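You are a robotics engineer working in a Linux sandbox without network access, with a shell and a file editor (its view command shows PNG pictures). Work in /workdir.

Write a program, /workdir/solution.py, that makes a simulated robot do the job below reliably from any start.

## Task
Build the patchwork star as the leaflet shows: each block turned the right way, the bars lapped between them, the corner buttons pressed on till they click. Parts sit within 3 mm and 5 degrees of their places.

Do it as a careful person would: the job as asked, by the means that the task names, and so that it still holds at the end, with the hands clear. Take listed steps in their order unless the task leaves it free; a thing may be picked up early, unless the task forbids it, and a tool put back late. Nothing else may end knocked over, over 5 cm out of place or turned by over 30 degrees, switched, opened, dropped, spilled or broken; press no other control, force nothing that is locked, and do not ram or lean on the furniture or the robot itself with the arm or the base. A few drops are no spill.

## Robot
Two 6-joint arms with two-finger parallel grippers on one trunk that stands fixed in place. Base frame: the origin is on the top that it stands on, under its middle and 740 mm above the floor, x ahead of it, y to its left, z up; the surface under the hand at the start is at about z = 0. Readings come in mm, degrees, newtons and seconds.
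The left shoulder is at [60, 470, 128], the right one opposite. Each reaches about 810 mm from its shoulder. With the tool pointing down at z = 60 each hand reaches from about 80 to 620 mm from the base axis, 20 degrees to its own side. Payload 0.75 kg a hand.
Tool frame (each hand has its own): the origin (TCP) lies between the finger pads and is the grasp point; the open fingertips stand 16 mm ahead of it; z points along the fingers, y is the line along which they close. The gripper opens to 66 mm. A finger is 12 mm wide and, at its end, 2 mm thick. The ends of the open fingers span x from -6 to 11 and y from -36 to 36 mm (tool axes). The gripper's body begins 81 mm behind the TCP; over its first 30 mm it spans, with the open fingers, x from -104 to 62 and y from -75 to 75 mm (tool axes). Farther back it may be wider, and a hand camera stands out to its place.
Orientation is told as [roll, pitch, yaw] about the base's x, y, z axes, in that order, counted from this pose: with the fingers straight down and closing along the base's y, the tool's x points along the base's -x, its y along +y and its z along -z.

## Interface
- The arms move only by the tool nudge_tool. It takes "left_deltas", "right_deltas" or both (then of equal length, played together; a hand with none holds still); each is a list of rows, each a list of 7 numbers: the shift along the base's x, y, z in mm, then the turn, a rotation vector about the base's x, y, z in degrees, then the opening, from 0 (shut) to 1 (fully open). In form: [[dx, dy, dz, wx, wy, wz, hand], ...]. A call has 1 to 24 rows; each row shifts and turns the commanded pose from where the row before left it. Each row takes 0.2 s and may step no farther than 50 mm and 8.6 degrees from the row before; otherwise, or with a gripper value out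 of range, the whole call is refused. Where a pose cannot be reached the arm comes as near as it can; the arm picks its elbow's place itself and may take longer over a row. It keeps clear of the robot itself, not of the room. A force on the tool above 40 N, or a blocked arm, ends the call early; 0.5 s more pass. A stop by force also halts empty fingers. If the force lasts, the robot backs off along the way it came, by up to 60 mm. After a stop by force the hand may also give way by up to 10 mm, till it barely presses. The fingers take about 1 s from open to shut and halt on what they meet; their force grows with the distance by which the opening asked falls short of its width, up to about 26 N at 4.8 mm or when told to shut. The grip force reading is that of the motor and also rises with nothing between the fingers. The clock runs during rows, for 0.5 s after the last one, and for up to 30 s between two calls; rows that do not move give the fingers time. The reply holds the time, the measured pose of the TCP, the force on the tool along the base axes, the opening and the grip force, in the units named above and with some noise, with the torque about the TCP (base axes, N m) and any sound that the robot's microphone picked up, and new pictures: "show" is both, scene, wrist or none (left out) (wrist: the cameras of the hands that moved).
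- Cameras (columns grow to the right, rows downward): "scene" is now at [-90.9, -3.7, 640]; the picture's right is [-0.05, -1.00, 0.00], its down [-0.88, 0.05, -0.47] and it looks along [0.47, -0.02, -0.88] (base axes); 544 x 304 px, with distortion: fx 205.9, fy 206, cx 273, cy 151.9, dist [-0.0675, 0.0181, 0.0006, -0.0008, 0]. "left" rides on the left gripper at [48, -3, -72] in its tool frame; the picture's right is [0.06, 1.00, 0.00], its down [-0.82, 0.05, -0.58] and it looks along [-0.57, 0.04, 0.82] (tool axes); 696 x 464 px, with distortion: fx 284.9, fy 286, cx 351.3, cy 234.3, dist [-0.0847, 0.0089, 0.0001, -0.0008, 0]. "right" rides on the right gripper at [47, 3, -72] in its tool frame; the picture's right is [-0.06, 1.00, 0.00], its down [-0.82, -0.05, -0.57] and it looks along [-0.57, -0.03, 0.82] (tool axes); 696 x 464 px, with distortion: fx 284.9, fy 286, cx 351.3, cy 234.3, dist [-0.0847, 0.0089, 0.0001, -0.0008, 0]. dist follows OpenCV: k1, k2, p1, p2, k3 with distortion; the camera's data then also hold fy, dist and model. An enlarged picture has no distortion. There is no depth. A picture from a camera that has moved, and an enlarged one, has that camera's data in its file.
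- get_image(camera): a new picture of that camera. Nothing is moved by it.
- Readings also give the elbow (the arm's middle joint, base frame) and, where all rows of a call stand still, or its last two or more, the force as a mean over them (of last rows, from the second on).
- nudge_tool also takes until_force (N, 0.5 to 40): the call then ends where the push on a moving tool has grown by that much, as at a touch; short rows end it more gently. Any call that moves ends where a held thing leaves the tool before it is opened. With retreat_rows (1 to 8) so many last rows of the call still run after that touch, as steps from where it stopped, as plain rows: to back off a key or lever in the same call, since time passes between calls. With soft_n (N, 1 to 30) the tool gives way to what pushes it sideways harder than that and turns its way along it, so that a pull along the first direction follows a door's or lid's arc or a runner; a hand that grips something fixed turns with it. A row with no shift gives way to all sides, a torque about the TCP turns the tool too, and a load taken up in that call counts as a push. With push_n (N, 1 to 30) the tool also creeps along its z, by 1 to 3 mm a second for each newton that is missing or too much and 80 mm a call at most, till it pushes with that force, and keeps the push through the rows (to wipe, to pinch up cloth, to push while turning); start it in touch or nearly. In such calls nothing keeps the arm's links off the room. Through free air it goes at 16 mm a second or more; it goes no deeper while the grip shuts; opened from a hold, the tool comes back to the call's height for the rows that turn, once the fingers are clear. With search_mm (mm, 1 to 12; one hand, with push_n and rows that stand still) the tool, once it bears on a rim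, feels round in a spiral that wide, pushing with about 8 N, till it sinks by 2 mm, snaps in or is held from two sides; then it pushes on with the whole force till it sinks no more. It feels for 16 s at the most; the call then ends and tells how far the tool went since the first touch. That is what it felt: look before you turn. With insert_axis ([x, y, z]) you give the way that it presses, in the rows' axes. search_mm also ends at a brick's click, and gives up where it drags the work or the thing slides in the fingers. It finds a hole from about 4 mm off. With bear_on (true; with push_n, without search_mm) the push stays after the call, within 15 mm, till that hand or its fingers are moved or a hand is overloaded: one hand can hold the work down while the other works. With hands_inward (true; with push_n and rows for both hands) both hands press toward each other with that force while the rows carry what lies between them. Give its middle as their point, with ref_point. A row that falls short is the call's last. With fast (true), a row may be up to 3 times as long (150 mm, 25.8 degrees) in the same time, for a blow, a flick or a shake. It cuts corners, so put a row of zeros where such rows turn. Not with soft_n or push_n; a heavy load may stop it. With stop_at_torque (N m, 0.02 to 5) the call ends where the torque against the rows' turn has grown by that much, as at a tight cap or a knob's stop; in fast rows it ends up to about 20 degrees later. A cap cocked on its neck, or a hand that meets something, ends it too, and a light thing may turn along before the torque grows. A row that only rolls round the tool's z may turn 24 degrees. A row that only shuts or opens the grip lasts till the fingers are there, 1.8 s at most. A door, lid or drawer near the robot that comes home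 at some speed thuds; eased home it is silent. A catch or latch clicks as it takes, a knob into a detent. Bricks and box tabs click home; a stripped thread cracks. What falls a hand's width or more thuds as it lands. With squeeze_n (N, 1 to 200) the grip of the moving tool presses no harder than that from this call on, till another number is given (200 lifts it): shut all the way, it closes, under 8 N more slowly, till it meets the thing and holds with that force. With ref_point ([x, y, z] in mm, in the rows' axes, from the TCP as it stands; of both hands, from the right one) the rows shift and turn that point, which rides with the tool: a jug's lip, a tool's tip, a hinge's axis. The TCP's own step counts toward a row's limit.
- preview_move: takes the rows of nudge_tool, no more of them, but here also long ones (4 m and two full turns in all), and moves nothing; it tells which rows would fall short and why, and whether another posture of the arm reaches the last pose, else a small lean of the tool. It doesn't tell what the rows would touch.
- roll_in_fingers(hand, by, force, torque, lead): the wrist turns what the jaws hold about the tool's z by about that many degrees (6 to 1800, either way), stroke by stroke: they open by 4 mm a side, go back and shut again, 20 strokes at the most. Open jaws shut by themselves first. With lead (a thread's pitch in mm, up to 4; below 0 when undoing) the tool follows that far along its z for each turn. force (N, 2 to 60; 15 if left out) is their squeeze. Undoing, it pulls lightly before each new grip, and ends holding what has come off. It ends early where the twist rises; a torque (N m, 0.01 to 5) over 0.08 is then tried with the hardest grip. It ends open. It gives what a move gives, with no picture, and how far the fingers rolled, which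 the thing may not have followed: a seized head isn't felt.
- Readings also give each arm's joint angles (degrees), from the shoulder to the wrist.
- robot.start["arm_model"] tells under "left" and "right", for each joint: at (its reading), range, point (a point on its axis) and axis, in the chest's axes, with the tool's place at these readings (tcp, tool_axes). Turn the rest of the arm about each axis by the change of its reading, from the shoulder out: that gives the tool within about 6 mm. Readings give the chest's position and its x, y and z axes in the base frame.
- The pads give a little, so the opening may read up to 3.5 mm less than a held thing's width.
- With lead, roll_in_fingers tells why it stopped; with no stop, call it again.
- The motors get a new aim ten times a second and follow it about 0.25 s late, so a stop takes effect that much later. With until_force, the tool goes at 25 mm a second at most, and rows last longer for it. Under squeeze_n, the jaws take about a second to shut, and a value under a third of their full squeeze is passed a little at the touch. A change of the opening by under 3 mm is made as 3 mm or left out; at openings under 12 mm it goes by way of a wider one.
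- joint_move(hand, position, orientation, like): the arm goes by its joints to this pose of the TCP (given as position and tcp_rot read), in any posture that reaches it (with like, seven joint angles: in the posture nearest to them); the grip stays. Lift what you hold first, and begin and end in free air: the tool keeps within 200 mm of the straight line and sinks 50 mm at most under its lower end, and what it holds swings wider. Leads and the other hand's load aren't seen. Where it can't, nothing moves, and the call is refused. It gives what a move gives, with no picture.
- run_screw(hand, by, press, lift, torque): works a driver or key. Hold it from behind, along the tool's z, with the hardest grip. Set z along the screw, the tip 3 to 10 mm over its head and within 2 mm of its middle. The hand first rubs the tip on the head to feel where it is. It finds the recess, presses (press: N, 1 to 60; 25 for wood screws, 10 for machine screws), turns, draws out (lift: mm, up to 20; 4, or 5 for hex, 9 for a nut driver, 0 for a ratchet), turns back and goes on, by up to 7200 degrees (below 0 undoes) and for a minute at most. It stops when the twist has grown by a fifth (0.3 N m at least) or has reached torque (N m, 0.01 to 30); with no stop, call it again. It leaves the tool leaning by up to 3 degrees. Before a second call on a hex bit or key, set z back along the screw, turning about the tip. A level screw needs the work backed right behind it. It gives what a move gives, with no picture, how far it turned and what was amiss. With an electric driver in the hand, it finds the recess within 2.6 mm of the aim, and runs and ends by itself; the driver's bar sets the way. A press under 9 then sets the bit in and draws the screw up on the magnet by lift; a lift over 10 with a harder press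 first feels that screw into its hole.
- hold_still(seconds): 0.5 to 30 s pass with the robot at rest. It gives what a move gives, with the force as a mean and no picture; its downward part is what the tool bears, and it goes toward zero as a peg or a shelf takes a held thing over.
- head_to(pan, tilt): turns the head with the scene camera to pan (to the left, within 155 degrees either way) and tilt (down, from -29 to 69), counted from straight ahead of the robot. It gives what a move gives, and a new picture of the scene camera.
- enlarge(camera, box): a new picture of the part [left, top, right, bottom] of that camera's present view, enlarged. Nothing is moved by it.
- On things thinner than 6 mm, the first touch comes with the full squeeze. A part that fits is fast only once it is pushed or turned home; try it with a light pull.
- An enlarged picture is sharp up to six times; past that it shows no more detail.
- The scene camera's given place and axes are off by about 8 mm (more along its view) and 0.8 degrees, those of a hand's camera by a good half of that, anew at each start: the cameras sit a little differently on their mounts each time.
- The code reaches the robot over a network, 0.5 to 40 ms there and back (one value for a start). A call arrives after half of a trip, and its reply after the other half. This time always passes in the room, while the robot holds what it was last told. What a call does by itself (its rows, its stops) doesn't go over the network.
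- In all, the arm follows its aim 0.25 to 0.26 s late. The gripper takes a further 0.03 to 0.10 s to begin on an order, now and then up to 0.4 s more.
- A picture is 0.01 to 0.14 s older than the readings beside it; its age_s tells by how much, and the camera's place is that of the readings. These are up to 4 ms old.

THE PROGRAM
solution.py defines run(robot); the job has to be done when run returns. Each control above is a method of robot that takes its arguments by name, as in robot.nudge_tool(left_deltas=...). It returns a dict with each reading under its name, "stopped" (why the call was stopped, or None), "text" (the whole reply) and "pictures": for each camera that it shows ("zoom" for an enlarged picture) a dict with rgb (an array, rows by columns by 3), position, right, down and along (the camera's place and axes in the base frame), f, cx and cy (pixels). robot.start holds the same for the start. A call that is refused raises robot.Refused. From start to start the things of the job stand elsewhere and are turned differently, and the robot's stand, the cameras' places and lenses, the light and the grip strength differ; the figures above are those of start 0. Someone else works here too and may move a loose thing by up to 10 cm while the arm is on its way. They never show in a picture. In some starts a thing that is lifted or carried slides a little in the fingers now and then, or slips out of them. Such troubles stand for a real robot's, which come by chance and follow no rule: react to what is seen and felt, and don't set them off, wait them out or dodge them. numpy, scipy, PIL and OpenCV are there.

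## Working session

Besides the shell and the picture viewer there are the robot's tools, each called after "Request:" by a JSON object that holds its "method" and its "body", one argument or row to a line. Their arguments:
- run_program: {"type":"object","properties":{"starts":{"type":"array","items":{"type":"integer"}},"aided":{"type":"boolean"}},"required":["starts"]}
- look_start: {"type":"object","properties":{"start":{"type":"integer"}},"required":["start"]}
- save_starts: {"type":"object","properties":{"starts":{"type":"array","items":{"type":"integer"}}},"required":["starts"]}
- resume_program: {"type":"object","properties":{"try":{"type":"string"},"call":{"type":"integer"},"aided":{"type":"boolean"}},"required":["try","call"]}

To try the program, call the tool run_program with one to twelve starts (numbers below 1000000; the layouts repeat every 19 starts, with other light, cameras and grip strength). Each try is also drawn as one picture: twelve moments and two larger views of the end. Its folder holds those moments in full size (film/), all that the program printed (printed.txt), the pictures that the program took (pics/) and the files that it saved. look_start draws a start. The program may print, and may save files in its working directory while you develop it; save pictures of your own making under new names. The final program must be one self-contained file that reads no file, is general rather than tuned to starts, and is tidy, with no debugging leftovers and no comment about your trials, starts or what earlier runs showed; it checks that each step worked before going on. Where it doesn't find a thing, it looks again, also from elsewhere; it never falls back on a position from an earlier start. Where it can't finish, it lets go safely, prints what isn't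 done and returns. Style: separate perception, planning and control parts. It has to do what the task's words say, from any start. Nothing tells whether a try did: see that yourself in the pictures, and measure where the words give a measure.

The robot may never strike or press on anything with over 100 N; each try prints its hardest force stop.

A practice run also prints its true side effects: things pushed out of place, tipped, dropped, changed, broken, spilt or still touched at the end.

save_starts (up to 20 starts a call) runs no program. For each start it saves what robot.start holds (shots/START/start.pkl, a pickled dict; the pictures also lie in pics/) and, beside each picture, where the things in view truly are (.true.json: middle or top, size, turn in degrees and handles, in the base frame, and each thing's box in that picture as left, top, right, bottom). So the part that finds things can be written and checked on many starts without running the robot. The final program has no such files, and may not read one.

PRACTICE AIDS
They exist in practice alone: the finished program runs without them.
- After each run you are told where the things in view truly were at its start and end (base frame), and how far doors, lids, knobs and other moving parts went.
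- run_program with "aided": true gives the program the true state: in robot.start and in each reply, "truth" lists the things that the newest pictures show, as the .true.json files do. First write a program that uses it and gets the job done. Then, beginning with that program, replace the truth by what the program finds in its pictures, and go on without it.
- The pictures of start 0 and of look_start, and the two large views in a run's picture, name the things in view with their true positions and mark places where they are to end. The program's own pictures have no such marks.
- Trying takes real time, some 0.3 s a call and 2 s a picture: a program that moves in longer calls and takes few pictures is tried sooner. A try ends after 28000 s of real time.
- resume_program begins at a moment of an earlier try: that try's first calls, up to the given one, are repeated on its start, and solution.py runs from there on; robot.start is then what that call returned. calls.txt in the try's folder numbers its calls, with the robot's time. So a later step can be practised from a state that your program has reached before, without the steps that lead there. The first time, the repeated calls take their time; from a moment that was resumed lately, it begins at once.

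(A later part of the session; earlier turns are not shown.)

```bash
cd /workdir && cat src/30_vision.py src/37_track.py src/40_calibrate.py
```

```text
# ======================================================================================
# Perception: pictures and the fit of a shape's edges to them
# ======================================================================================

GAMMA = 2.2


def sample(image, pixels):
    """Red, green and blue at a two-dimensional array of pixel places."""
    return cv2.remap(image, pixels.astype(np.float32), None, cv2.INTER_LINEAR, borderMode=cv2.BORDER_REPLICATE)


def finger_corners(gap, side):
    """Corners of one finger's blade and of its root, in the tool's frame."""
    blade = ([(x, y, 16) for x in (-4, 8) for y in (0, 2)] + [(x, 0, -52) for x in (-12, 14)]
             + [(x, y, -46) for x in (-28, 30) for y in (9, 22)])
    root = [(x, y, z) for x, z in ((-28, -46), (29, -44), (29, -56), (18, -72), (-20, -72)) for y in (6, 24)]
    return [(np.array(corners) + (0, gap / 2, 0)) * (1, side, 1) for corners in (blade, root)]


class Picture:
    """A camera picture with its lens, its place in the room, and the bodies that block its view."""

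    def __init__(self, data, place, blockers=()):
        self.rgb = data["rgb"]
        self.size = np.array(self.rgb.shape[1::-1])
        self.focal = np.array([data["f"], data.get("fy", data["f"])])
        self.middle = np.array([data["cx"], data["cy"]]) - 0.5
        self.distortion = np.array(data.get("dist", np.zeros(5)), float)
        self.smooth = cv2.GaussianBlur(self.rgb.astype(np.float32), (0, 0), 0.6) + 12
        self.light = cv2.GaussianBlur((np.maximum(self.rgb, 0).astype(np.float32) / 255) ** GAMMA, (0, 0), 0.6) + 0.012
        self.place, self.blockers = place, list(blockers)
        self.shadows = [cv2.convexHull(self._slopes(corners).astype(np.float32))[:, 0] for corners in blockers]

    def _slopes(self, points):
        local = carry(inverse(self.place), points)
        return local[:, :2] / np.maximum(local[:, 2:], 1e-3)

    def project(self, points):
        x, y = self._slopes(points).T
        k1, k2, p1, p2, k3 = self.distortion
        square = np.minimum(x * x + y * y, 3.5)
        gain = 1 + square * (k1 + square * (k2 + square * k3))
        bent = np.c_[x * gain + 2 * p1 * x * y + p2 * (square + 2 * x * x),
                     y * gain + 2 * p2 * x * y + p1 * (square + 2 * y * y)]
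        return bent * self.focal + self.middle

    def silhouette(self, corners):
        """The outline, in whole pixels, of the part of a convex body that is ahead of the camera; None if none is."""
        points = np.linspace(corners[:, None], corners[None], 17).reshape(-1, 3)
        ahead = points[carry(inverse(self.place), points)[:, 2] > 15]
        return cv2.convexHull(self.project(ahead).astype(np.int32)) if len(ahead) else None

    def rays(self, pixels, depth):
        """The points at a depth that a picture without distortion shows at these pixels."""
        return carry(self.place, depth * np.c_[(pixels - self.middle) / self.focal, np.ones(len(pixels))])

    def sees(self, points, margin=4):
        pixels, slopes = self.project(points), self._slopes(points)
        seen = (pixels > margin).all(1) & (pixels < self.size - 1 - margin).all(1)
        for hull in self.shadows:
            sides = np.roll(hull, -1, axis=0) - hull
            outward = np.c_[sides[:, 1], -sides[:, 0]] / np.linalg.norm(sides, axis=1, keepdims=True)
            seen &= (slopes @ outward.T - (hull * outward).sum(1)).max(1) > margin / self.focal[0]
        return seen

    def edges_across(self, pixels, normals, reach):
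        """Places and strengths of the steps in brightness or colour along each normal."""
        steps = np.arange(-reach - 1, reach + 1.01, 0.5)
        lines = pixels[:, None] + steps[:, None] * normals[:, None]
        sideways = normals[:, None, ::-1] * (1, -1)
        profile = sum(sample(self.light, lines + k * sideways) for k in (-1.5, 0, 1.5)) / 3
        change, colour = profile[:, 2:] - profile[:, :-2], profile[:, 1:-1]
        level = np.linalg.norm(colour, axis=2)
        light = (change * colour).sum(2) / level
        strength = np.sqrt(np.maximum(12 * (change ** 2).sum(2) - 11 * light ** 2, 0))
        before, here, after = strength[:, :-2], strength[:, 1:-1], strength[:, 2:]
        contrast = here / level[:, 1:-1] / GAMMA
        peak = (here > before) & (here >= after) & (contrast > 0.025)
        places = steps[2:-2] + 0.25 * (before - after) / np.minimum(before - 2 * here + after, -1e-9)
        return np.where(peak, places, 0), np.where(peak, np.minimum(contrast / 0.12, 1), 0)


@dataclass
class Fit:
    place: np.ndarray
    points: np.ndarray = ()
    quality: float = 0.0


def visible_edges(picture, pieces, place, others):
    """Edge points and tangents, in the room, of pieces (shape, pose) that ride on place."""
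    eye = picture.place[:3, 3]
    bodies = [(shape, place @ local) for shape, local in pieces]
    points, tangents, owners = [], [], []
    for index, (shape, where) in enumerate(bodies):
        own_points, own_tangents = shape.outline(carry(inverse(where), eye))
        points.append(carry(where, own_points))
        tangents.append(own_tangents @ where[:3, :3].T)
        owners.append(np.full(len(own_points), index))
    points, tangents, owners = np.vstack(points), np.vstack(tangents), np.concatenate(owners)
    seen = picture.sees(points)
    for index, (shape, where) in enumerate(bodies + list(others)):
        back, open_ = inverse(where), seen & (owners != index)
        seen[open_] = ~shape.hides(carry(back, eye), carry(back, points[open_]), shrink=-0.3)
    return points[seen], tangents[seen]


def edge_readings(picture, pieces, guess, twist, others, window):
    """For each visible edge point: its place on the pieces, the edges found across it, and how the twist moves it."""
    place = guess @ twist_pose(twist)
    points, tangents = visible_edges(picture, pieces, place, others)
    if len(points) < 10:
        return None
    pixels, local = picture.project(points), carry(inverse(place), points)
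    along = picture.project(points + 0.1 * tangents) - pixels
    normals = along[:, ::-1] * (-1, 1) / (np.linalg.norm(along, axis=1, keepdims=True) + 1e-12)
    slopes = np.array([((picture.project(carry(guess @ twist_pose(twist + step), local)) - pixels) * normals).sum(1)
                       for step in np.eye(6) * 0.01]).T / 0.01
    return (local, *picture.edges_across(pixels, normals, window), slopes)


def fit_edges(pictures, pieces, guess, spread, others=(), reach=12):
    """Moves pieces from a guessed pose till their edges lie on those of the pictures.

    spread is how far the guess may be off: three shifts along and three turns about its own axes.
    reach is how far, in pixels, edges are sought; others are (shape, pose) that may hide some.
    """
    twist, stiffness = np.zeros(6), np.diag(1 / np.array(spread, float) ** 2)
    for window, blurs in ((reach, np.geomspace(reach / 2, 1.5, 6)), (5, (2, 1.4, 1)), (3, (1, 0.7, 0.7))):
        readings = list(filter(None, (edge_readings(picture, pieces, guess, twist, others, window) for picture in pictures)))
        if not readings:
            return Fit(guess)
        local, found, strength, slopes = (np.vstack(column) for column in zip(*readings))
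        change = np.zeros(6)
        for blur in np.repeat(blurs, 3):
            votes = strength * np.exp(-0.5 * ((found - (slopes @ change)[:, None]) / blur) ** 2)
            total = votes.sum(1)
            targets, trust = (votes * found).sum(1) / (total + 1e-12), total / (total + 0.2)
            weighted = slopes.T * trust / (2 * blur) ** 2
            change = np.linalg.solve(weighted @ slopes + stiffness, weighted @ targets - stiffness @ twist)
        twist = twist + change
    return Fit(guess @ twist_pose(twist), local, float(np.mean(trust > 0.4)))


def refine(pictures, pieces, guess, spread, others=(), reaches=(16, 5)):
    for reach in reaches:
        fit = fit_edges(pictures, pieces, guess, spread, others, reach)
        guess = fit.place
    return fit


def best_fit(fits, enough=1.0):
    """The best of the fits; stops at the first that is good enough."""
    best = None
    for fit in fits:
        if best is None or fit.quality > best.quality:
            best = fit
        if best.quality > enough:
            break
    return best


def matched(tile, whole):
    """The data of an enlarged picture, brought to the exposure of the picture that it is a part of."""
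    part, rows, columns = Picture(tile, whole.place), *tile["rgb"].shape[:2]
    points = part.rays(lattice(np.linspace(8, columns - 8, 40), np.linspace(8, rows - 8, 24), [0])[:, :2], 1000)
    ours, theirs = (sample(picture.rgb, picture.project(points)[None]) + 1.0 for picture in (part, whole))
    return {**tile, "rgb": tile["rgb"] * np.float32(np.median(theirs / ours))}


def stitched(tiles, focal):
    """Joins enlarged pictures of one camera into one picture's data with the given focal length."""
    corners = np.array([(np.array([(0, 0), tile["rgb"].shape[1::-1]]) - (tile["cx"], tile["cy"])) * focal / tile["f"]
                        for tile in tiles])
    low, high = corners[:, 0].min(0), corners[:, 1].max(0)
    size = tuple(int(side) for side in high - low)
    total, weights = np.zeros(size[::-1] + (3,), np.float32), np.full(size[::-1] + (1,), 1e-6, np.float32)
    for tile, (corner, _) in zip(tiles, corners):
        scale = focal / tile["f"]
        warp = np.c_[scale * np.eye(2), corner - low + (scale - 1) / 2]
        weight = cv2.warpAffine(np.ones(tile["rgb"].shape[:2], np.float32), warp, size)[..., None]
        total += weight * cv2.warpAffine(tile["rgb"], warp, size, flags=cv2.INTER_CUBIC, borderMode=cv2.BORDER_REPLICATE)
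        weights += weight
    return {"rgb": total / weights, "f": focal, "cx": -low[0], "cy": -low[1]}

# ======================================================================================
# Perception: following the board and a held part
# ======================================================================================

PAD_POINT = np.array([2.5, 0.0, 9.0])


def pad_frame(tool):
    """A frame between the finger pads: y is their closing line, and z points as nearly up as it can."""
    level = unit(np.cross(tool[:3, 1], UP))
    return pose(carry(tool, PAD_POINT), np.c_[level, tool[:3, 1], np.cross(level, tool[:3, 1])])


def track_board(picture, world, others):
    """The fit of the board near its last known pose."""
    shifts = sorted(itertools.product((0, -6, 6), repeat=2), key=np.linalg.norm)
    return best_fit((refine([picture], world.assembly(), world.board @ level_pose(*shift), (3, 3, 2, 0.3, 0.3, 1), others)
                     for shift in shifts), 0.82)


def track_held(pictures, kind, guess, tool, others=(), fresh=False):
    """The fit of a part in the fingers. Once gripped it can only slide along the pads and tip about their line.

    A dark bar's plain top does not tell the hand's camera alone how far it has moved along itself or tipped.
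    """
    pads, blind = pad_frame(tool), kind is DARK and len(pictures) == 1
    pieces = [(kind.shape, inverse(pads) @ guess)]
    across, spin, reaches = (2, 3, (10, 4)) if fresh else (0.3, 0.3, (6, 3))
    spread = (0.1 if blind else 3, across, 3, 0.2, 3 if kind.family == "bar" and not blind else 0.2, spin)

    def fits(slips):
        for along, down, tip in slips:
            fit = refine(pictures, pieces, pads @ twist_pose((along, 0, -down, 0, tip, 0)), spread, others, reaches)
            doubt = 0.01 * np.linalg.norm(pose_twist(inverse(pads) @ fit.place))
            yield Fit(fit.place @ pieces[0][1], fit.points, fit.quality - doubt)

    slides = [(0, 0, 0), (0, 4, 0), (0, 8, 0)] + [(-3, 0, 0), (3, 0, 0), (0, 0, -3), (0, 0, 3)] * (len(pictures) > 1)
    best = best_fit(fits(slides), 0.93 if len(pictures) == 1 else 1)
    if best.quality < 0.75:
        best = best_fit([best, *fits(itertools.product([0], (0, 5, 10), (-5, 5, -11, 11)))])
    return best


def track_seated(pictures, kind, seat, others):
    """The fit of a part that stands on or over its seat."""
    spread = (0.5, 0.5, 3, 0.3 if kind.family == "bar" else 1, 2, 0.01 if kind is BUTTON else 0.5)
    return best_fit((refine(pictures, kind.pieces, shifted(seat, lift * UP), spread, others, (6, 3))
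                     for lift in (0, 4, 8, 12)), 0.85)


def end_heights(kind, place, seat):
    """How high the lower and the higher end of a part stand over its seat."""
    offset = inverse(seat) @ place
    return offset[2, 3] + np.array([-1, 1]) * abs(offset[2, 0]) * (RIM if kind.family == "bar" else 0)


def misplacement(kind, place, seat):
    """How far a part is from its seat: (x, y, height of its higher end, turn), along the seat's axes."""
    offset = inverse(seat) @ place
    return np.r_[offset[:2, 3], end_heights(kind, place, seat)[1], wrap(yaw_of(offset), kind.symmetry)]


def lies_in(part, slot, board):
    """Whether a loose part has dropped into a slot, the right way round and past all that could catch it."""
    x, y, height, turn = misplacement(part.kind, part.place, board @ slot.local)
    return (part.kind is slot.kind and tilt_of(part.place) < 12 and np.hypot(x, y) < 4 and abs(turn) < 4
            and height < min(slot.catches) - 1)


def shows_colours(view, world, slot):
    """Whether the top of a filled slot, as far as it can be seen, has the colours that its part should show."""
    kind, eye = slot.kind, view.picture.place[:3, 3]
    top = (kind.probes[:, 2] > kind.height - 3) & (kind.shape.distance(kind.probes + 3 * UP) > 0)
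    points, paint = carry(world.board @ slot.local, kind.probes[top] * (0.8, 0.8, 0) + kind.height * UP), kind.paint[top]
    open_ = ~np.any([shape.hides(carry(inverse(where), eye), carry(inverse(where), points))
                     for shape, where in world.bodies()], axis=0)
    dbg('colours', kind.name, open_.sum(), np.mean(view.at(points[open_]) & paint[open_] > 0))  #DBG
    return np.sum(view.at(points[open_]) & paint[open_] > 0) >= 0.5 * open_.sum()

# ======================================================================================
# Perception: learning the arms' errors from their views of the board
# ======================================================================================


def sight_board(picture, pieces, guess):
    """Fits the board in a hand camera's picture, also where the camera points some degrees off."""
    turns = sorted(itertools.product((0, -4, 4, -8, 8), repeat=2), key=np.linalg.norm)
    places = (picture.place @ twist_pose((0, 0, 0, *turn, 0)) @ inverse(picture.place) @ guess for turn in turns)
    return best_fit((refine([picture], pieces, place, (20, 20, 20, 5, 5, 5), reaches=(20, 10)) for place in places), 0.8)


class Calibration:
    """Finds the errors of both arm models, and the board's true pose, that explain all views at once."""

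    BOARD_SPREAD = np.array([20, 20, 0.5, 3])
    NOISE = 0.007

    def __init__(self, start, board):
        self.models = {hand: ArmModel(start, hand) for hand in HANDS}
        self.first_board, self.shift, self.views = board, np.zeros(4), []

    @property
    def board(self):
        return self.first_board @ level_pose(*self.shift)

    def board_in_camera(self, hand, q):
        return inverse(self.models[hand].tool(q) @ self.models[hand].mount) @ self.board

    def add(self, hand, q, picture, pieces):
        fit = sight_board(picture, pieces, picture.place @ self.board_in_camera(hand, q))
        if fit.quality > 0.7:
            points = fit.points[::max(1, len(fit.points) // 25)]
            seen = carry(inverse(picture.place) @ fit.place, points)
            self.views.append((hand, q, points, seen[:, :2] / seen[:, 2:]))
            start = np.concatenate([model.errors for model in self.models.values()] + [self.shift])
            self._misfit(least_squares(self._misfit, start, max_nfev=6).x)

    def _misfit(self, values):
        for model, errors in zip(self.models.values(), np.split(values[:-4], len(HANDS))):
            model.errors = errors
        self.shift = values[-4:]
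        priors = [model.errors / model.SPREAD for model in self.models.values()] + [self.shift / self.BOARD_SPREAD]
        return np.concatenate(priors + [self._view_misfit(*view) for view in self.views])

    def _view_misfit(self, hand, q, points, slopes):
        seen = carry(self.board_in_camera(hand, q), points)
        return (seen[:, :2] / seen[:, 2:] - slopes).ravel() / self.NOISE

    def sound(self):
        """Whether each arm has had enough views, and all of them agree."""
        return (all(sum(view[0] == hand for view in self.views) >= 5 for hand in HANDS)
                and all(np.sqrt(np.mean(self._view_misfit(*view) ** 2)) < 1 for view in self.views))
```

```bash
cd /workdir && cat src/35_find.py src/36_stray.py
```

```text
# ======================================================================================
# Perception: finding things by their colours
# ======================================================================================

CELL = 2.0
LAYER = 4.5
TABLE_X, TABLE_Y = np.arange(-80, 760, CELL), np.arange(-780, 780, CELL)
UNSEEN = colour_bits("black")
HEAD_SPREAD = (8, 8, 8, 0.8, 0.8, 3)
LEAFLET_LEAN, LEAFLET_HEIGHT = 17.0, 320.0
PLAIN = 0.09


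def table_colour(pictures):
    """The colour of the table in one camera: the commonest nearly grey one where the table should be."""
    spots = lattice(np.arange(80, 500, 8), np.arange(-520, 520, 8), [0])
    colours = np.vstack([sample(picture.smooth, picture.project(spots)[None])[0][picture.sees(spots)]
                         for picture in pictures])
    logs = np.log(colours)
    tints = logs[:, [0, 2]] - logs[:, [1]]
    centre, lit = np.zeros(2), logs.mean(1) > np.percentile(logs.mean(1), 90) - 0.8
    for radius in (0.16, 0.1, 0.06, 0.06):
        grey = lit & (np.linalg.norm(tints - centre, axis=1) < radius)
        centre = np.median(tints[grey], axis=0)
    return np.median(colours[grey], axis=0)


def colour_map(picture, white):
    """For each pixel, the bit of the colour that it most likely shows."""
    logs = np.log(cv2.GaussianBlur(np.maximum(picture.smooth, 1), (0, 0), 0.7) / white).astype(np.float32)
    features = np.dstack([logs[..., 0] - logs[..., 1], logs[..., 2] - logs[..., 1], logs.mean(2)])
    costs = [(((features - np.float32(middle)) / np.float32(tolerance)) ** 2).sum(2) + 2 * np.log(tolerance).sum()
             for middle, tolerance in COLOURS.values()]
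    return (1 << np.argmin(costs, axis=0)).astype(np.int16)


class ColourView:
    """The colours that a picture shows at points of the room."""

    def __init__(self, picture, white):
        self.picture, self.white = picture, white
        self.map = colour_map(picture, white)
        self.layers = {}

    def at(self, points):
        seen = self.picture.sees(points)
        columns, rows = np.round(self.picture.project(points[seen])).astype(int).T
        bits = np.full(len(points), UNSEEN, np.int16)
        bits[seen] = self.map[rows, columns]
        return bits

    def layer(self, height):
        """The colours on a level grid over the table."""
        level = int(round(height / LAYER))
        if level not in self.layers:
            self.layers[level] = self.at(lattice(TABLE_X, TABLE_Y, [level * LAYER])).reshape(len(TABLE_X), -1)
        return self.layers[level]

    def likeness(self, kind, place):
        """The share of a part at this place that shows its colours."""
        bits = self.at(carry(place, kind.probes))
        return np.sum(bits & kind.paint > 0) / max(np.sum(bits != UNSEEN), 0.25 * len(bits))

    def bare(self, kind, place):
        """Whether nothing but table shows under and around a part at this place."""
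        points = carry(place, np.vstack([kind.probes * (1, 1, 0), kind.halo]))
        return np.mean(self.at(points) == colour_bits("grey")) > 0.97

    def covered(self, part):
        """Whether the table is out of sight wherever the part should hide it."""
        return np.mean(self.at(carry(part.place, part.kind.probes)) == colour_bits("grey")) < 0.15

    def shares(self, seeds, points, wanted):
        """For each grid cell in seeds, the share of points around it that show a wanted colour."""
        hits, seen = np.zeros(len(seeds)), np.zeros(len(seeds))
        for (x, y, z), bits in zip(points, wanted):
            found = self.layer(z).take(seeds + int(round(x / CELL)) * len(TABLE_Y) + int(round(y / CELL)), mode="clip")
            hits += found & bits > 0
            seen += found != UNSEEN
        return hits / np.maximum(seen, 0.7 * len(points))

    def candidates(self, kind, limit, allowed):
        """Level poses on the table at which the colours suit the kind, best first."""
        stride = {"board": 4, "button": 1}.get(kind.family, 2)
        wanted = ~colour_bits("grey", "black") if kind is BOARD else kind.colours
        rows, columns = stride * np.array(np.nonzero(self.layer(kind.height)[::stride, ::stride] & wanted))
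        places = np.c_[TABLE_X[rows], TABLE_Y[columns], 0 * rows]
        keep = allowed(places)
        seeds, places = (rows * len(TABLE_Y) + columns)[keep], places[keep]
        best, best_yaw = np.zeros(len(seeds)), np.zeros(len(seeds))
        for yaw in np.arange(0, kind.symmetry, 10 if kind.family == "block" else 3):
            turn = level_pose(0, 0, 0, yaw)
            body = self.shares(seeds, carry(turn, kind.probes), kind.paint)
            halo = self.shares(seeds, carry(turn, kind.halo), itertools.repeat(colour_bits("grey")))
            score = (body > 0.55) * (body + 0.3 * halo)
            best_yaw[score > best] = yaw
            best = np.maximum(best, score)
        poses = []
        while len(poses) < limit and len(best) and best.max() > 0:
            index = np.argmax(best)
            poses.append(level_pose(*places[index], best_yaw[index]))
            best[(abs(carry(inverse(poses[-1]), places)[:, :2]) < np.minimum(kind.half_size + 3, 40)).all(1)] = 0
        return poses


def on_table(places):
    return (places[:, 0] > 50) & (places[:, 0] < 620) & (abs(places[:, 1]) < 730)


def levelled(place):
    return level_pose(place[0, 3], place[1, 3], 0, yaw_of(place))


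def board_guesses(view, last_pose):
    if last_pose is not None:
        yield last_pose
    guesses = view.candidates(BOARD, 2, lambda places: on_table(places) & (abs(places[:, 1]) < 400))
    shifts = ((0, 0), (-16, 0), (16, 0), (-32, 0), (0, 16), (0, -16))
    for guess, shift, yaw in itertools.product(guesses, shifts, (0, 90, 180, 270)):
        yield level_pose(*shift) @ guess @ level_pose(0, 0, 0, yaw)


def find_board(view, world):
    """The best fit of the board, with the parts that it carries, anywhere on the table."""
    fits = (refine([view.picture], world.assembly(), guess, HEAD_SPREAD, reaches=(12, 5))
            for guess in board_guesses(view, world.board))
    return best_fit(fits, 0.93) or Fit(np.eye(4))


def find_leaflets(view):
    """The standing leaflets as (shape, pose): slabs that lean back from the near edges of large pale patches."""
    pale = (view.layer(0) & colour_bits(*PALE) > 0).astype(np.uint8)
    pale[TABLE_X < 380] = 0
    count, labels, stats, _ = cv2.connectedComponentsWithStats(pale)
    leaflets = []
    for label in range(1, count):
        if stats[label, cv2.CC_STAT_AREA] * CELL ** 2 < 5000 or stats[label, cv2.CC_STAT_WIDTH] * CELL < 120:
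            continue
        patch = labels == label
        rows, columns = np.nonzero(patch & ~np.roll(patch, 1, axis=0) & (np.cumsum(patch, axis=0) == 1))
        edge = np.c_[TABLE_X[rows], TABLE_Y[columns], 0 * rows]
        lines = [level_pose(*point, yaw) for point in edge[::4] for yaw in np.arange(-30, 30.1, 1)]
        foot = max(lines, key=lambda line: np.sum(abs(carry(inverse(line), edge)[:, 0]) < 2.5))
        local = carry(inverse(foot), edge)
        across = local[abs(local[:, 0]) < 35, 1]
        place = foot @ twist_pose((0, 0, 0, 0, LEAFLET_LEAN, 0))
        printed = view.at(carry(place, lattice([0], np.arange(across.min(), across.max(), 3), np.arange(0, 200, 3))))
        if np.ptp(across) > 100 and all(np.mean(printed == colour_bits(name)) > 0.002 for name in ("teal", "red")):
            leaflets.append((Shape([((0, across.min() - 5, -30), (80, across.max() + 5, LEAFLET_HEIGHT))], step=100), place))
    return leaflets


def fit_part(picture, kind, guess, others=(), reach=6, spread=(4, 4, 2, 0.3, 0.3, 5)):
    """Fits a part that lies near a guessed pose; a bar is also tried a little aside."""
    best = Fit(guess)
    for across in (0, -5, 5) if kind.family == "bar" else (0,):
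        for along in (0, -7, 7, -14, 14) if kind.family == "bar" else (0,):
            fit = fit_edges([picture], kind.pieces, guess @ level_pose(along, across), spread, others, reach)
            best = max(best, fit, key=lambda each: each.quality)
        if not 0.5 < best.quality < 0.85:
            break
    return best


def turned_right(view, kind, place):
    """Whether a split block shows its coloured half where this pose has it."""
    quarters = range(0, kind.symmetry, 90) if kind.family == "block" else [0]
    return max(quarters, key=lambda yaw: view.likeness(kind, place @ level_pose(0, 0, 0, yaw))) == 0


def pattern(picture, kind, place, height):
    """How strongly circles on the face at this height are patterned, by a block's dots or a button's four holes."""
    angles, offsets = np.linspace(0, 2 * np.pi, 96, endpoint=False), np.linspace(-3, 3, 9)
    circle = np.c_[np.cos(angles), np.sin(angles), 0 * angles] * (BUTTON_HOLES if kind is BUTTON else 0.7 * BLOCK_HALF)
    pixels = np.array([picture.project(carry(place, circle + middle)) for middle in lattice(offsets, offsets, [height])])
    waves = np.linalg.norm(np.fft.rfft(np.log(sample(picture.light, pixels)), axis=1), axis=2) / len(angles)
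    return np.max(waves[:, 4] - waves[:, 3]) if kind is BUTTON else np.median(waves[:, 9:24].max(1))


def right_way_up(pictures, kind, place):
    """Whether the faces in view suit this pose: the top of a block or button is patterned, its underside plain."""
    votes = 0
    for picture in pictures if kind.family != "bar" else ():
        facing = unit(carry(inverse(place), picture.place[:3, 3]) - kind.middle)[2]
        if abs(facing) > 0.3 and picture.sees(carry(place, kind.probes)).mean() > 0.8:
            votes += facing * np.clip(pattern(picture, kind, place, kind.height * (facing > 0)) / PLAIN - 1, -1, 2)
    return votes >= 0


def match(view, kind, fit):
    """How well both the edges and the colours of a view suit a fitted part."""
    return min(fit.quality, view.likeness(kind, fit.place) + 0.1)


def overlaps(part, bodies, slack=1):
    return any(shape.distance(carry(inverse(where) @ part.place, part.kind.probes)).min() < -slack for shape, where in bodies)


def recall_parts(view, known, bodies):
    """Sorts the parts known so far: those seen where they lay, those whose places are covered, and the lost ones."""
    trusted = [part for part in known if not part.stray and not part.doubted]
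    seen, covered, lost = [], [], [part for part in known if part not in trusted]
    for part in trusted:
        others = bodies + [(other.kind.shape, other.place) for other in trusted if other is not part]
        fit = fit_part(view.picture, part.kind, part.place, others)
        if match(view, part.kind, fit) > 0.8 and np.linalg.norm((fit.place - part.place)[:2, 3]) < 8:
            seen.append(Part(part.kind, levelled(fit.place)))
        else:
            (covered if view.covered(part) else lost).append(part)
    return seen, covered, lost


def find_parts(view, kinds, bodies):
    """The parts that lie on the table, clear of the bodies; kinds lists one entry for each part sought."""
    eye = view.picture.place[:3, 3]

    def in_the_open(places):
        keep = on_table(places)
        for shape, where in bodies:
            back = inverse(where)
            keep[keep] = ~shape.hides(carry(back, eye), carry(back, places[keep] + 8 * UP))
        return keep

    found = []
    for kind in dict.fromkeys(kinds):
        for guess in view.candidates(kind, 2 * kinds.count(kind) + 3, in_the_open):
            fit = fit_part(view.picture, kind, guess, bodies)
            found.append((match(view, kind, fit), Part(kind, fit.place)))
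    parts, wanted = [], list(kinds)
    for score, part in sorted(found, key=lambda pair: -pair[0] - (pair[1].kind is not BUTTON)):
        taken = bodies + [(other.kind.shape, other.place) for other in parts]
        if score > (0.75 if part.kind is BUTTON else 0.65) and part.kind in wanted and not overlaps(part, taken):
            wanted.remove(part.kind)
            parts.append(Part(part.kind, levelled(part.place)))
    return parts

# ======================================================================================
# Perception: finding a part that has fallen, however it lies
# ======================================================================================

ANY_WAY = (6, 6, 6, 8, 8, 8)
BROOD = 30
REGION, VICINITY = 150.0, 50.0
LARGEST_HEAP = 15000.0
LOOK_ALIKES = {
    "block": [rotation((flip, 0, 0)) @ rotation((0, 0, yaw)) for flip in (0, 180) for yaw in (0, 90, 180, 270)],
    "bar": [rotation((roll, 0, 0)) for roll in (0, 90, 180, 270)],
    "button": [rotation((flip, 0, 0)) for flip in (0, 180)],
}


class Clues:
    """The colours and edges in one view that may belong to a part and that the known bodies do not account for."""

    def __init__(self, view, kind, bodies, spot, random):
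        self.picture, shape = view.picture, kind.shape
        expected, own = self._expected(bodies), view.map & kind.colours > 0
        expected[self._background((view.map & (expected | UNSEEN | colour_bits("grey")) == 0) & (expected != 0), spot)] = 0
        self.worth = np.select([(expected == 0) | (view.map == UNSEEN), own & (view.map & expected == 0), own],
                               [0, 1, 0.4], -0.6).astype(np.float32)
        logs = np.log(self.picture.light)
        slopes = ((cv2.Sobel(logs, -1, 1, 0) + 1j * cv2.Sobel(logs, -1, 0, 1)) ** 2).sum(2) / 64
        self.edges = slopes / (abs(slopes) + 0.01) * (expected != 0) * ~self._known_edges(bodies)
        chosen = random.permutation(np.flatnonzero(shape.faces_a.any(1)))[:90]
        self.points, self.tangents = shape.points[chosen] - kind.middle, shape.tangents[chosen]
        self.faces = shape.faces_a[chosen], shape.faces_b[chosen]

    def _expected(self, bodies):
        """For each pixel the colours that it should show; none where the robot or a leaflet is in the way."""
        expected = np.pad(np.full(self.picture.size[::-1] - 2, colour_bits("grey"), np.int16), 1)
        hulls = [(carry(where, hull), shape.colours) for shape, where in bodies for hull in shape.hulls]
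        hulls.sort(key=lambda pair: pair[0][:, 2].max())
        for corners, colours in hulls + [(corners, 0) for corners in self.picture.blockers]:
            outline = self.picture.silhouette(corners)
            if outline is not None:
                cv2.fillConvexPoly(expected[1:-1, 1:-1], outline - 1, colours)
        return expected

    def _background(self, unexplained, spot):
        """The unexplained patches that are too large to be parts, such as other tables and what lies on them."""
        _, labels, stats, _ = cv2.connectedComponentsWithStats(unexplained.astype(np.uint8))
        pixel = np.linalg.norm(self.picture.place[:3, 3] - np.r_[spot, 0]) / self.picture.focal[0]
        large = unexplained & (stats[labels, cv2.CC_STAT_AREA] * pixel ** 2 > LARGEST_HEAP)
        return cv2.dilate(large.astype(np.uint8), np.ones((13, 13))) > 0

    def _known_edges(self, bodies):
        known = np.zeros(self.picture.size[::-1], np.uint8)
        for pixel in self.picture.project(visible_edges(self.picture, bodies, np.eye(4), ())[0]):
            cv2.circle(known, np.round(pixel).astype(int).tolist(), 2, 1, -1)
        return known > 0

    def _pixels(self, turns, middles, points):
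        placed = points @ turns.transpose(0, 2, 1) + middles[:, None]
        return self.picture.project(placed.reshape(-1, 3)).reshape(len(turns), -1, 2)

    def hints(self, points):
        """How much the colour seen at each point speaks for the part."""
        return sample(self.worth, self.picture.project(points).reshape(-1, 100, 2)).ravel()

    def scores(self, turns, middles, blur):
        """How well the part suits the clues at each of many poses; edges count within about blur pixels."""
        field = blur * cv2.GaussianBlur(np.dstack([self.edges.real, self.edges.imag]).astype(np.float32), (0, 0), blur)
        eyes = ((self.picture.place[:3, 3] - middles)[:, None] @ turns)[:, 0]
        a, b = (eyes @ faces.T > (self.points * faces).sum(1) for faces in self.faces)
        pixels = self._pixels(turns, middles, self.points)
        along = ((self._pixels(turns, middles, self.points + self.tangents) - pixels) @ (1, 1j)) ** 2
        on_edge = np.clip(-(sample(field, pixels) @ (1, -1j) * along).real / (abs(along) + 1e-9), 0, 1)
        inside, outside = (sample(self.worth, self._pixels(turns, middles, self.points + way * sum(self.faces)))
                           for way in (-3, 3))
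        return (inside.mean(1) + np.average(on_edge, 1, (a | b) + 1e-9)
                - np.average(np.maximum(outside - 0.4, 0), 1, (a ^ b) + 1e-9))


def rough_poses(views, kind, bodies, spot, radius, count, random):
    """Scores and poses, best first, that suit the clues round a spot: many are drawn by lot, and the best improved."""
    clues = [Clues(view, kind, bodies, spot, random) for view in views]

    def wobbles(number, spread):
        return Rotation.from_rotvec(random.normal(size=(number, 3)) * spread, degrees=True).as_matrix()

    def scores(turns, middles, blur):
        heights = turns[:, 2] @ clues[0].points.T + middles[:, 2:]
        unlikely = np.max([-0.05 * heights.min(1), 0.001 * heights.min(1), 0.02 * (heights.max(1) - 110)], axis=0)
        return np.mean([np.maximum(each.scores(turns, middles, blur), -0.1) for each in clues], axis=0) - unlikely

    middles = random.uniform((*(spot - radius), 6), (*(spot + radius), 66), (100000, 3))
    odds = (np.mean([np.maximum(each.hints(middles), 0) for each in clues], axis=0) + 0.01) ** 3
    middles = random.choice(middles, 12000, p=odds / odds.sum())
    angles = np.c_[90 * (random.random(len(middles)) < 0.4), random.uniform(0, 360, len(middles))]
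    turns = wobbles(len(middles), 8) @ Rotation.from_euler("xz", angles, degrees=True).as_matrix()
    swing = np.degrees(1 / np.maximum(kind.half_size[[1, 0, 0]], 18))
    found = scores(turns, middles, 5)
    for count_left, step in zip(np.geomspace(250, 30, 24).astype(int), np.geomspace(8, 1, 24)):
        leaders = np.argsort(-found)[:count_left]
        sizes = np.tile(np.linspace(0, step, BROOD), count_left)[:, None] * (random.random((count_left * BROOD, 6)) < 0.5)
        turns = np.repeat(turns[leaders], BROOD, axis=0)
        middles = np.repeat(middles[leaders], BROOD, axis=0) + (turns @ random.normal(0, sizes[:, :3])[..., None])[..., 0]
        turns = turns @ wobbles(len(turns), sizes[:, 3:] * swing)
        found = scores(turns, middles, 0.5 + 0.5 * step)
        best = np.arange(count_left) * BROOD + found.reshape(-1, BROOD).argmax(1)
        turns, middles, found = turns[best], middles[best], found[best]
    poses = []
    for index in np.argsort(-found):
        place = pose(middles[index], turns[index]) @ pose(-kind.middle)
        outline = carry(place, kind.shape.points[::9])
        if all(abs(kind.shape.distance(carry(inverse(other), outline))).mean() > 2.5 for _, other in poses):
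            poses.append((found[index], place))
    return poses[:count]


def settled(part):
    """The same part, as no stray if it stands upright on the table; a button is given a level y axis."""
    if tilt_of(part.place) < (10 if part.kind is BUTTON else 5) and abs(part.place[2, 3]) < 4:
        return Part(part.kind, levelled(part.place))
    spin = np.degrees(np.arctan2(part.place[2, 1], part.place[2, 0])) * (part.kind is BUTTON)
    return Part(part.kind, part.place @ level_pose(0, 0, 0, spin), stray=True)


def weigh_stray(views, kind, bodies, guess):
    """Fits a part to all views; returns how much speaks for it, whether that is beyond doubt, and the part."""
    pictures, pieces = [view.picture for view in views], [(kind.shape, pose(-kind.middle))]
    near = [body for body in bodies if clearance(carry(guess, kind.probes), [body], 60) < 60]
    middle = refine(pictures, pieces, guess @ pose(kind.middle), ANY_WAY, near, (8, 4)).place
    fits = [fit_edges([picture], pieces, middle, (1.5, 1.5, 1.5, 0.3, 0.3, 0.3), near, 4) for picture in pictures]
    part = Part(kind, middle @ pose(-kind.middle))
    likeness = max(view.likeness(kind, part.place) for view in views)
    edges = sum(len(fit.points) for fit in fits) + 1
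    quality = sum(fit.quality * len(fit.points) for fit in fits) / edges
    evidence = edges / len(kind.shape.points) * (quality - 0.55) * (4 + likeness)
    possible = not overlaps(part, near + [TABLE], 3) and right_way_up(pictures, kind, part.place)
    sunk = not possible  #DBG
    dbg('   try', part.middle, round(tilt_of(part.place)), round(yaw_of(part.place)), 'q', quality, [round(f.quality, 2) for f in fits], [len(f.points) for f in fits], 'like', likeness, 'ev', evidence, 'sunk', sunk)  #DBG
    TRIED.append((evidence, quality, likeness, sunk, [len(f.points) for f in fits], [f.quality for f in fits], part))  #DBG
    return evidence, evidence > 1.1 and quality > 0.77 and likeness > 0.7 and possible, part


def find_stray(views, kind, bodies, guesses):
    """The part at the best of the guessed poses and their look-alikes; None if it is not there."""
    trials = sorted((weigh_stray(views, kind, bodies, guess) for guess in guesses), key=lambda trial: -trial[0])
    trials += [weigh_stray(views, kind, bodies, part.place @ pose(kind.middle, turn) @ pose(-kind.middle))
               for _, _, part in trials[:3] for turn in LOOK_ALIKES[kind.family][1:]]
    best = max((trial for trial in trials if trial[1]), key=lambda trial: trial[0], default=None)
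    return best and settled(best[2])
```

```bash
cd /workdir && grep -nE "MOVE|RESULT|CHECK|SETBACK|SURVEY|RESCUE|VISIT|FOUND|STAGE|stage|PUT|HANDOVER" runs/021_start216/dbg.txt | cut -c1-170 | tail -75; cat dev/rec.py | head -150
```

```text
278:439 STAGED light bar [342.36  22.99  72.83] 0.85 0
279:441 SETBACK staged drop
294:465 FOUND True [343.16  23.97  50.47] 5
295:465 SURVEY 10 10
296:465 RESCUE right light bar [343.16  23.97  50.47] cost 5.61 room 14.0 pad [ 0.  0. 21.] dir [ 0.21  0.   -0.98]
302:481 PUT 457 (array([190.,   0.,   0.]), 0, np.float64(0.5677650015349271))
305:497 SURVEY 10 10
306:497 MOVE left light bar [188.54   2.6 ] [  0.  -35.5] lean 10 reach 536
328:520 RESULT light bar [  0.  -35.5] tries 1
330:524 CHECK 0.97 [-0.19  0.32 -0.82 -0.    0.53 -0.07]
331:524 MOVE right light bar [ 386.12 -259.2 ] None lean 10 reach 442
339:542 MOVE left light bar [100.88 -30.19] [ 0.  35.5] lean 10 reach 579
361:565 RESULT light bar [ 0.  35.5] tries 1
363:569 CHECK 0.97 [-0.02  0.12 -0.62 -0.07 -0.55 -0.18]
364:569 MOVE right dark bar [ 395.25 -486.57] [106.5   0. ] lean 10 reach 529
396:602 RESULT dark bar [106.5   0. ] tries 1
399:607 CHECK 0.99 [-0.04  0.7   0.34 -0.18  0.15  0.11]
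400:607 MOVE right dark bar [ 284.38 -383.65] [35.5  0. ] lean 10 reach 584
489:688 RESULT dark bar [35.5  0. ] tries 3
492:693 CHECK 0.99 [ 0.11  0.45 -0.11 -0.1   0.02 -0.22]
493:693 MOVE right dark bar [ 348.19 -298.05] None lean 10 reach 442
501:709 MOVE left dark bar [ 99.71 -29.65] [-106.5    0. ] lean 10 reach 478
531:737 RESULT dark bar [-106.5    0. ] tries 1
534:742 CHECK 0.99 [-0.06  0.02  0.04 -0.01  0.02  0.07]
535:742 MOVE right dark bar [ 417.66 -336.28] None lean 10 reach 442
541:753 STAGED dark bar [ 268.85 -105.08   73.33] 0.62 0
542:755 SETBACK staged drop
557:780 FOUND True [ 280.17 -120.48    6.67] 89
558:780 SURVEY 5 5
559:780 RESCUE right dark bar [ 280.17 -120.48    6.67] cost 27.1 room 14.0 pad [ 0.  5. 14.] dir [ 0.21 -0.98 -0.  ]
565:790 HANDOVER left [290.     9.9  179.89] 180 cost 3.94 pad [-75.   0.  21.]
571:810 PUT 841 (array([190.,   0.,   0.]), 0, np.float64(1.3055920804331835))
574:828 SURVEY 5 5
575:828 MOVE left dark bar [188.43  -0.27] [-35.5   0. ] lean 10 reach 586
706:949 SETBACK the dark bar does not go in
707:955 PUT 576 (array([190.,   0.,   0.]), 0, np.float64(0.900799230257703))
710:968 SURVEY 5 5
711:968 MOVE right dark bar [190.06  -1.32] [-35.5   0. ] lean 12 reach 583
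844:1090 SETBACK the dark bar does not go in
845:1096 PUT 522 (array([190.,   0.,   0.]), 0, np.float64(0.5776114312281595))
848:1109 SURVEY 5 5
849:1109 MOVE right dark bar [189.16   3.13] [-35.5   0. ] lean 10 reach 583
983:1232 SETBACK the dark bar does not go in
984:1238 PUT 518 (array([190.,   0.,   0.]), 0, np.float64(0.5700311412561516))
987:1252 SURVEY 5 5
988:1252 MOVE left dark bar [189.72   2.81] [-35.5   0. ] lean 10 reach 586
1112:1369 SETBACK the dark bar does not go in
1113:1375 PUT 579 (array([190.,   0.,   0.]), 0, np.float64(0.9277124353866759))
1116:1388 SURVEY 5 5
1117:1388 MOVE right dark bar [189.75  -1.2 ] [-35.5   0. ] lean 22 reach 583
1241:1501 SETBACK the dark bar does not go in
1242:1507 PUT 515 (array([190.,   0.,   0.]), 0, np.float64(0.6606222079703374))
1245:1521 SURVEY 5 5
1246:1521 MOVE left dark bar [190.13   2.23] [-35.5   0. ] lean 22 reach 586
1371:1639 SETBACK the dark bar does not go in
1372:1645 PUT 575 (array([190.,   0.,   0.]), 0, np.float64(1.2452724320867365))
1375:1659 SURVEY 5 5
1376:1659 MOVE right dark bar [190.38  -0.51] [-35.5   0. ] lean 12 reach 583
1491:1765 SETBACK the dark bar does not go in
1492:1771 PUT 530 (array([190.,   0.,   0.]), 0, np.float64(0.5691743068205541))
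1495:1784 SURVEY 5 5
1496:1784 MOVE left dark bar [188.22   3.18] [-35.5   0. ] lean 12 reach 586
1628:1903 SETBACK the dark bar does not go in
1629:1909 PUT 585 (array([190.,   0.,   0.]), 0, np.float64(0.636152354828406))
1632:1922 SURVEY 5 5
1633:1922 MOVE right dark bar [189.33   1.38] [-35.5   0. ] lean 10 reach 583
1765:2041 SETBACK the dark bar does not go in
1766:2047 PUT 519 (array([190.,   0.,   0.]), 0, np.float64(0.5676494850692981))
1769:2061 SURVEY 5 5
1770:2061 MOVE left dark bar [189.77   1.45] [-35.5   0. ] lean 10 reach 586
1901:2181 SETBACK the dark bar does not go in
1902:2187 PUT 580 (array([190.,   0.,   0.]), 0, np.float64(0.9779219351950087))
1905:2200 SURVEY 5 5
1906:2200 MOVE right dark bar [190.07  -1.23] [-35.5   0. ] lean 22 reach 583
1931:2230 SETBACK something is in the way of the dark bar
import pickle, time, traceback
np.set_printoptions(suppress=True,precision=2,linewidth=200)
REC=[]; RESUME={}; RESUMES=[]
def dbg(*a):
    with open('dbg.txt','a') as f: print(len(REC[0].log)-1 if REC else '',*[round(v,2) if isinstance(v,float) else v for v in a],file=f)
class Rec:
    """development wrapper: logs every call"""
    def __init__(s,robot):
        if RESUMES: RESUME.update(min(RESUMES,key=lambda r:abs(r['clock']-robot.start['clock'])))
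        s.robot=robot; s.start={**RESUME['start'],**{k:v for k,v in robot.start.items() if k!='pictures'}} if RESUME else robot.start; s.Refused=robot.Refused; s.t0=time.time(); s.tag=None
        s.log=[('start',{},s.strip(s.start),None)]; s.extra=lambda:{}; REC[:]=[s]; s.notes=[]
    def strip(s,r):
        o={k:v for k,v in r.items() if k!='pictures'}
        o['pictures']={c:{k:(v if k!='rgb' else cv2.imencode('.png',v)[1]) for k,v in p.items()} for c,p in r.get('pictures',{}).items()}
        return o
    def __getattr__(s,name):
        def f(**kw):
            r=getattr(s.robot,name)(**kw)
            s.log.append((name,kw,s.strip(r),dict(tag=s.tag,t=time.time()-s.t0,**s.extra())))
            return r
        return f
    def save(s): pickle.dump(s.log,open('log.pkl','wb')); pickle.dump(s.notes,open('notes.pkl','wb')); print('real time',round(time.time()-s.t0))
def keep(what,**kw): REC[0].notes.append((len(REC[0].log)-1,what,kw))
def snapshot(w):
    keep('state',board=w.world.board,filled=[s.filled for s in w.world.slots],parts=[(p.kind.name,p.place,p.stray) for p in w.world.parts],
         fixtures=[(s.boxes,T) for s,T in w.world.fixtures],errors={h:a.model.errors for h,a in w.arms.items()},
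         mounts={h:a.model.rated_mount for h,a in w.arms.items()},aims={h:a.aim for h,a in w.arms.items()},
         head=w.head_correction,whites=dict(w.whites),busy=w.busy and w.busy.hand)
STAGE=dict(block=0,bar=0,button=0,roll=0.0,most=0)
LOT=[]
def stage(job,move):
    """practice only: lets a part fall on its way, to exercise the recovery"""
    ws=job.workshop
    if RESUME and move.part.kind.family!=RESUME['family']: job.PATIENCE=0; raise Setback('end of the practice')
    if not LOT: LOT[:]=[np.random.default_rng(int(REC[0].start['pictures']['scene']['rgb'].sum())),0]
    rng=LOT[0]
    if rng.random()>=STAGE[move.part.kind.family] or LOT[1]>=STAGE['most']: return
    LOT[1]+=1
    h=Handler(ws,move); h.take(); arm=h.arm; K=arm.kinematics
    end=shifted(move.goal,(CARRY_HEIGHT-move.goal[2,3])*UP)@inverse(arm.cargo.place)
    t=rng.uniform(.1,1); mid=K.forward(K.route(arm.angles,arm.angles_for(end),[t])[0])
    roll=0
    if rng.random()<STAGE['roll']:
        roll=rng.uniform(30,50)*rng.choice([-1,1]); tilted=shifted(mid,25*UP)@twist_pose((0,0,0,roll,0,0))
        if K.margin(K.solve(tilted))>3: mid=tilted
        else: roll=0
    ws.swing(arm,mid)
    dbg('STAGED',move.part.kind.name,h.place[:3,3],round(t,2),round(roll))
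    arm.open_to(66); arm.open_to(0)
    raise Setback('staged drop')
TRIED=[]

def restore(job):
    if not RESUME: return
    ws=job.workshop; n=RESUME['state']; w=ws.world; kinds={k.name:k for k in (TEAL,RED,YELLOW,LIGHT,DARK,BUTTON)}
    w.board=n['board']; w.parts=[Part(kinds[a[0]],*a[1:]) for a in n['parts']]; w.fixtures=[(Shape(b,step=100),T) for b,T in n['fixtures']]
    for s,f in zip(w.slots,n['filled']): s.filled=f
    if RESUME['taken'] is not None: w.parts.remove(min(w.parts,key=lambda p:np.linalg.norm(p.place[:2,3]-RESUME['taken'])))
    for h,a in ws.arms.items(): a.model.errors=n['errors'][h]; a.model.rated_mount=n['mounts'][h]; a.note(a.reply)
    ws.head_correction=n['head']; ws.whites.update(n['whites']); ws.busy=next((a for a in ws.arms.values() if a.away),None); job.calibrated=True
```

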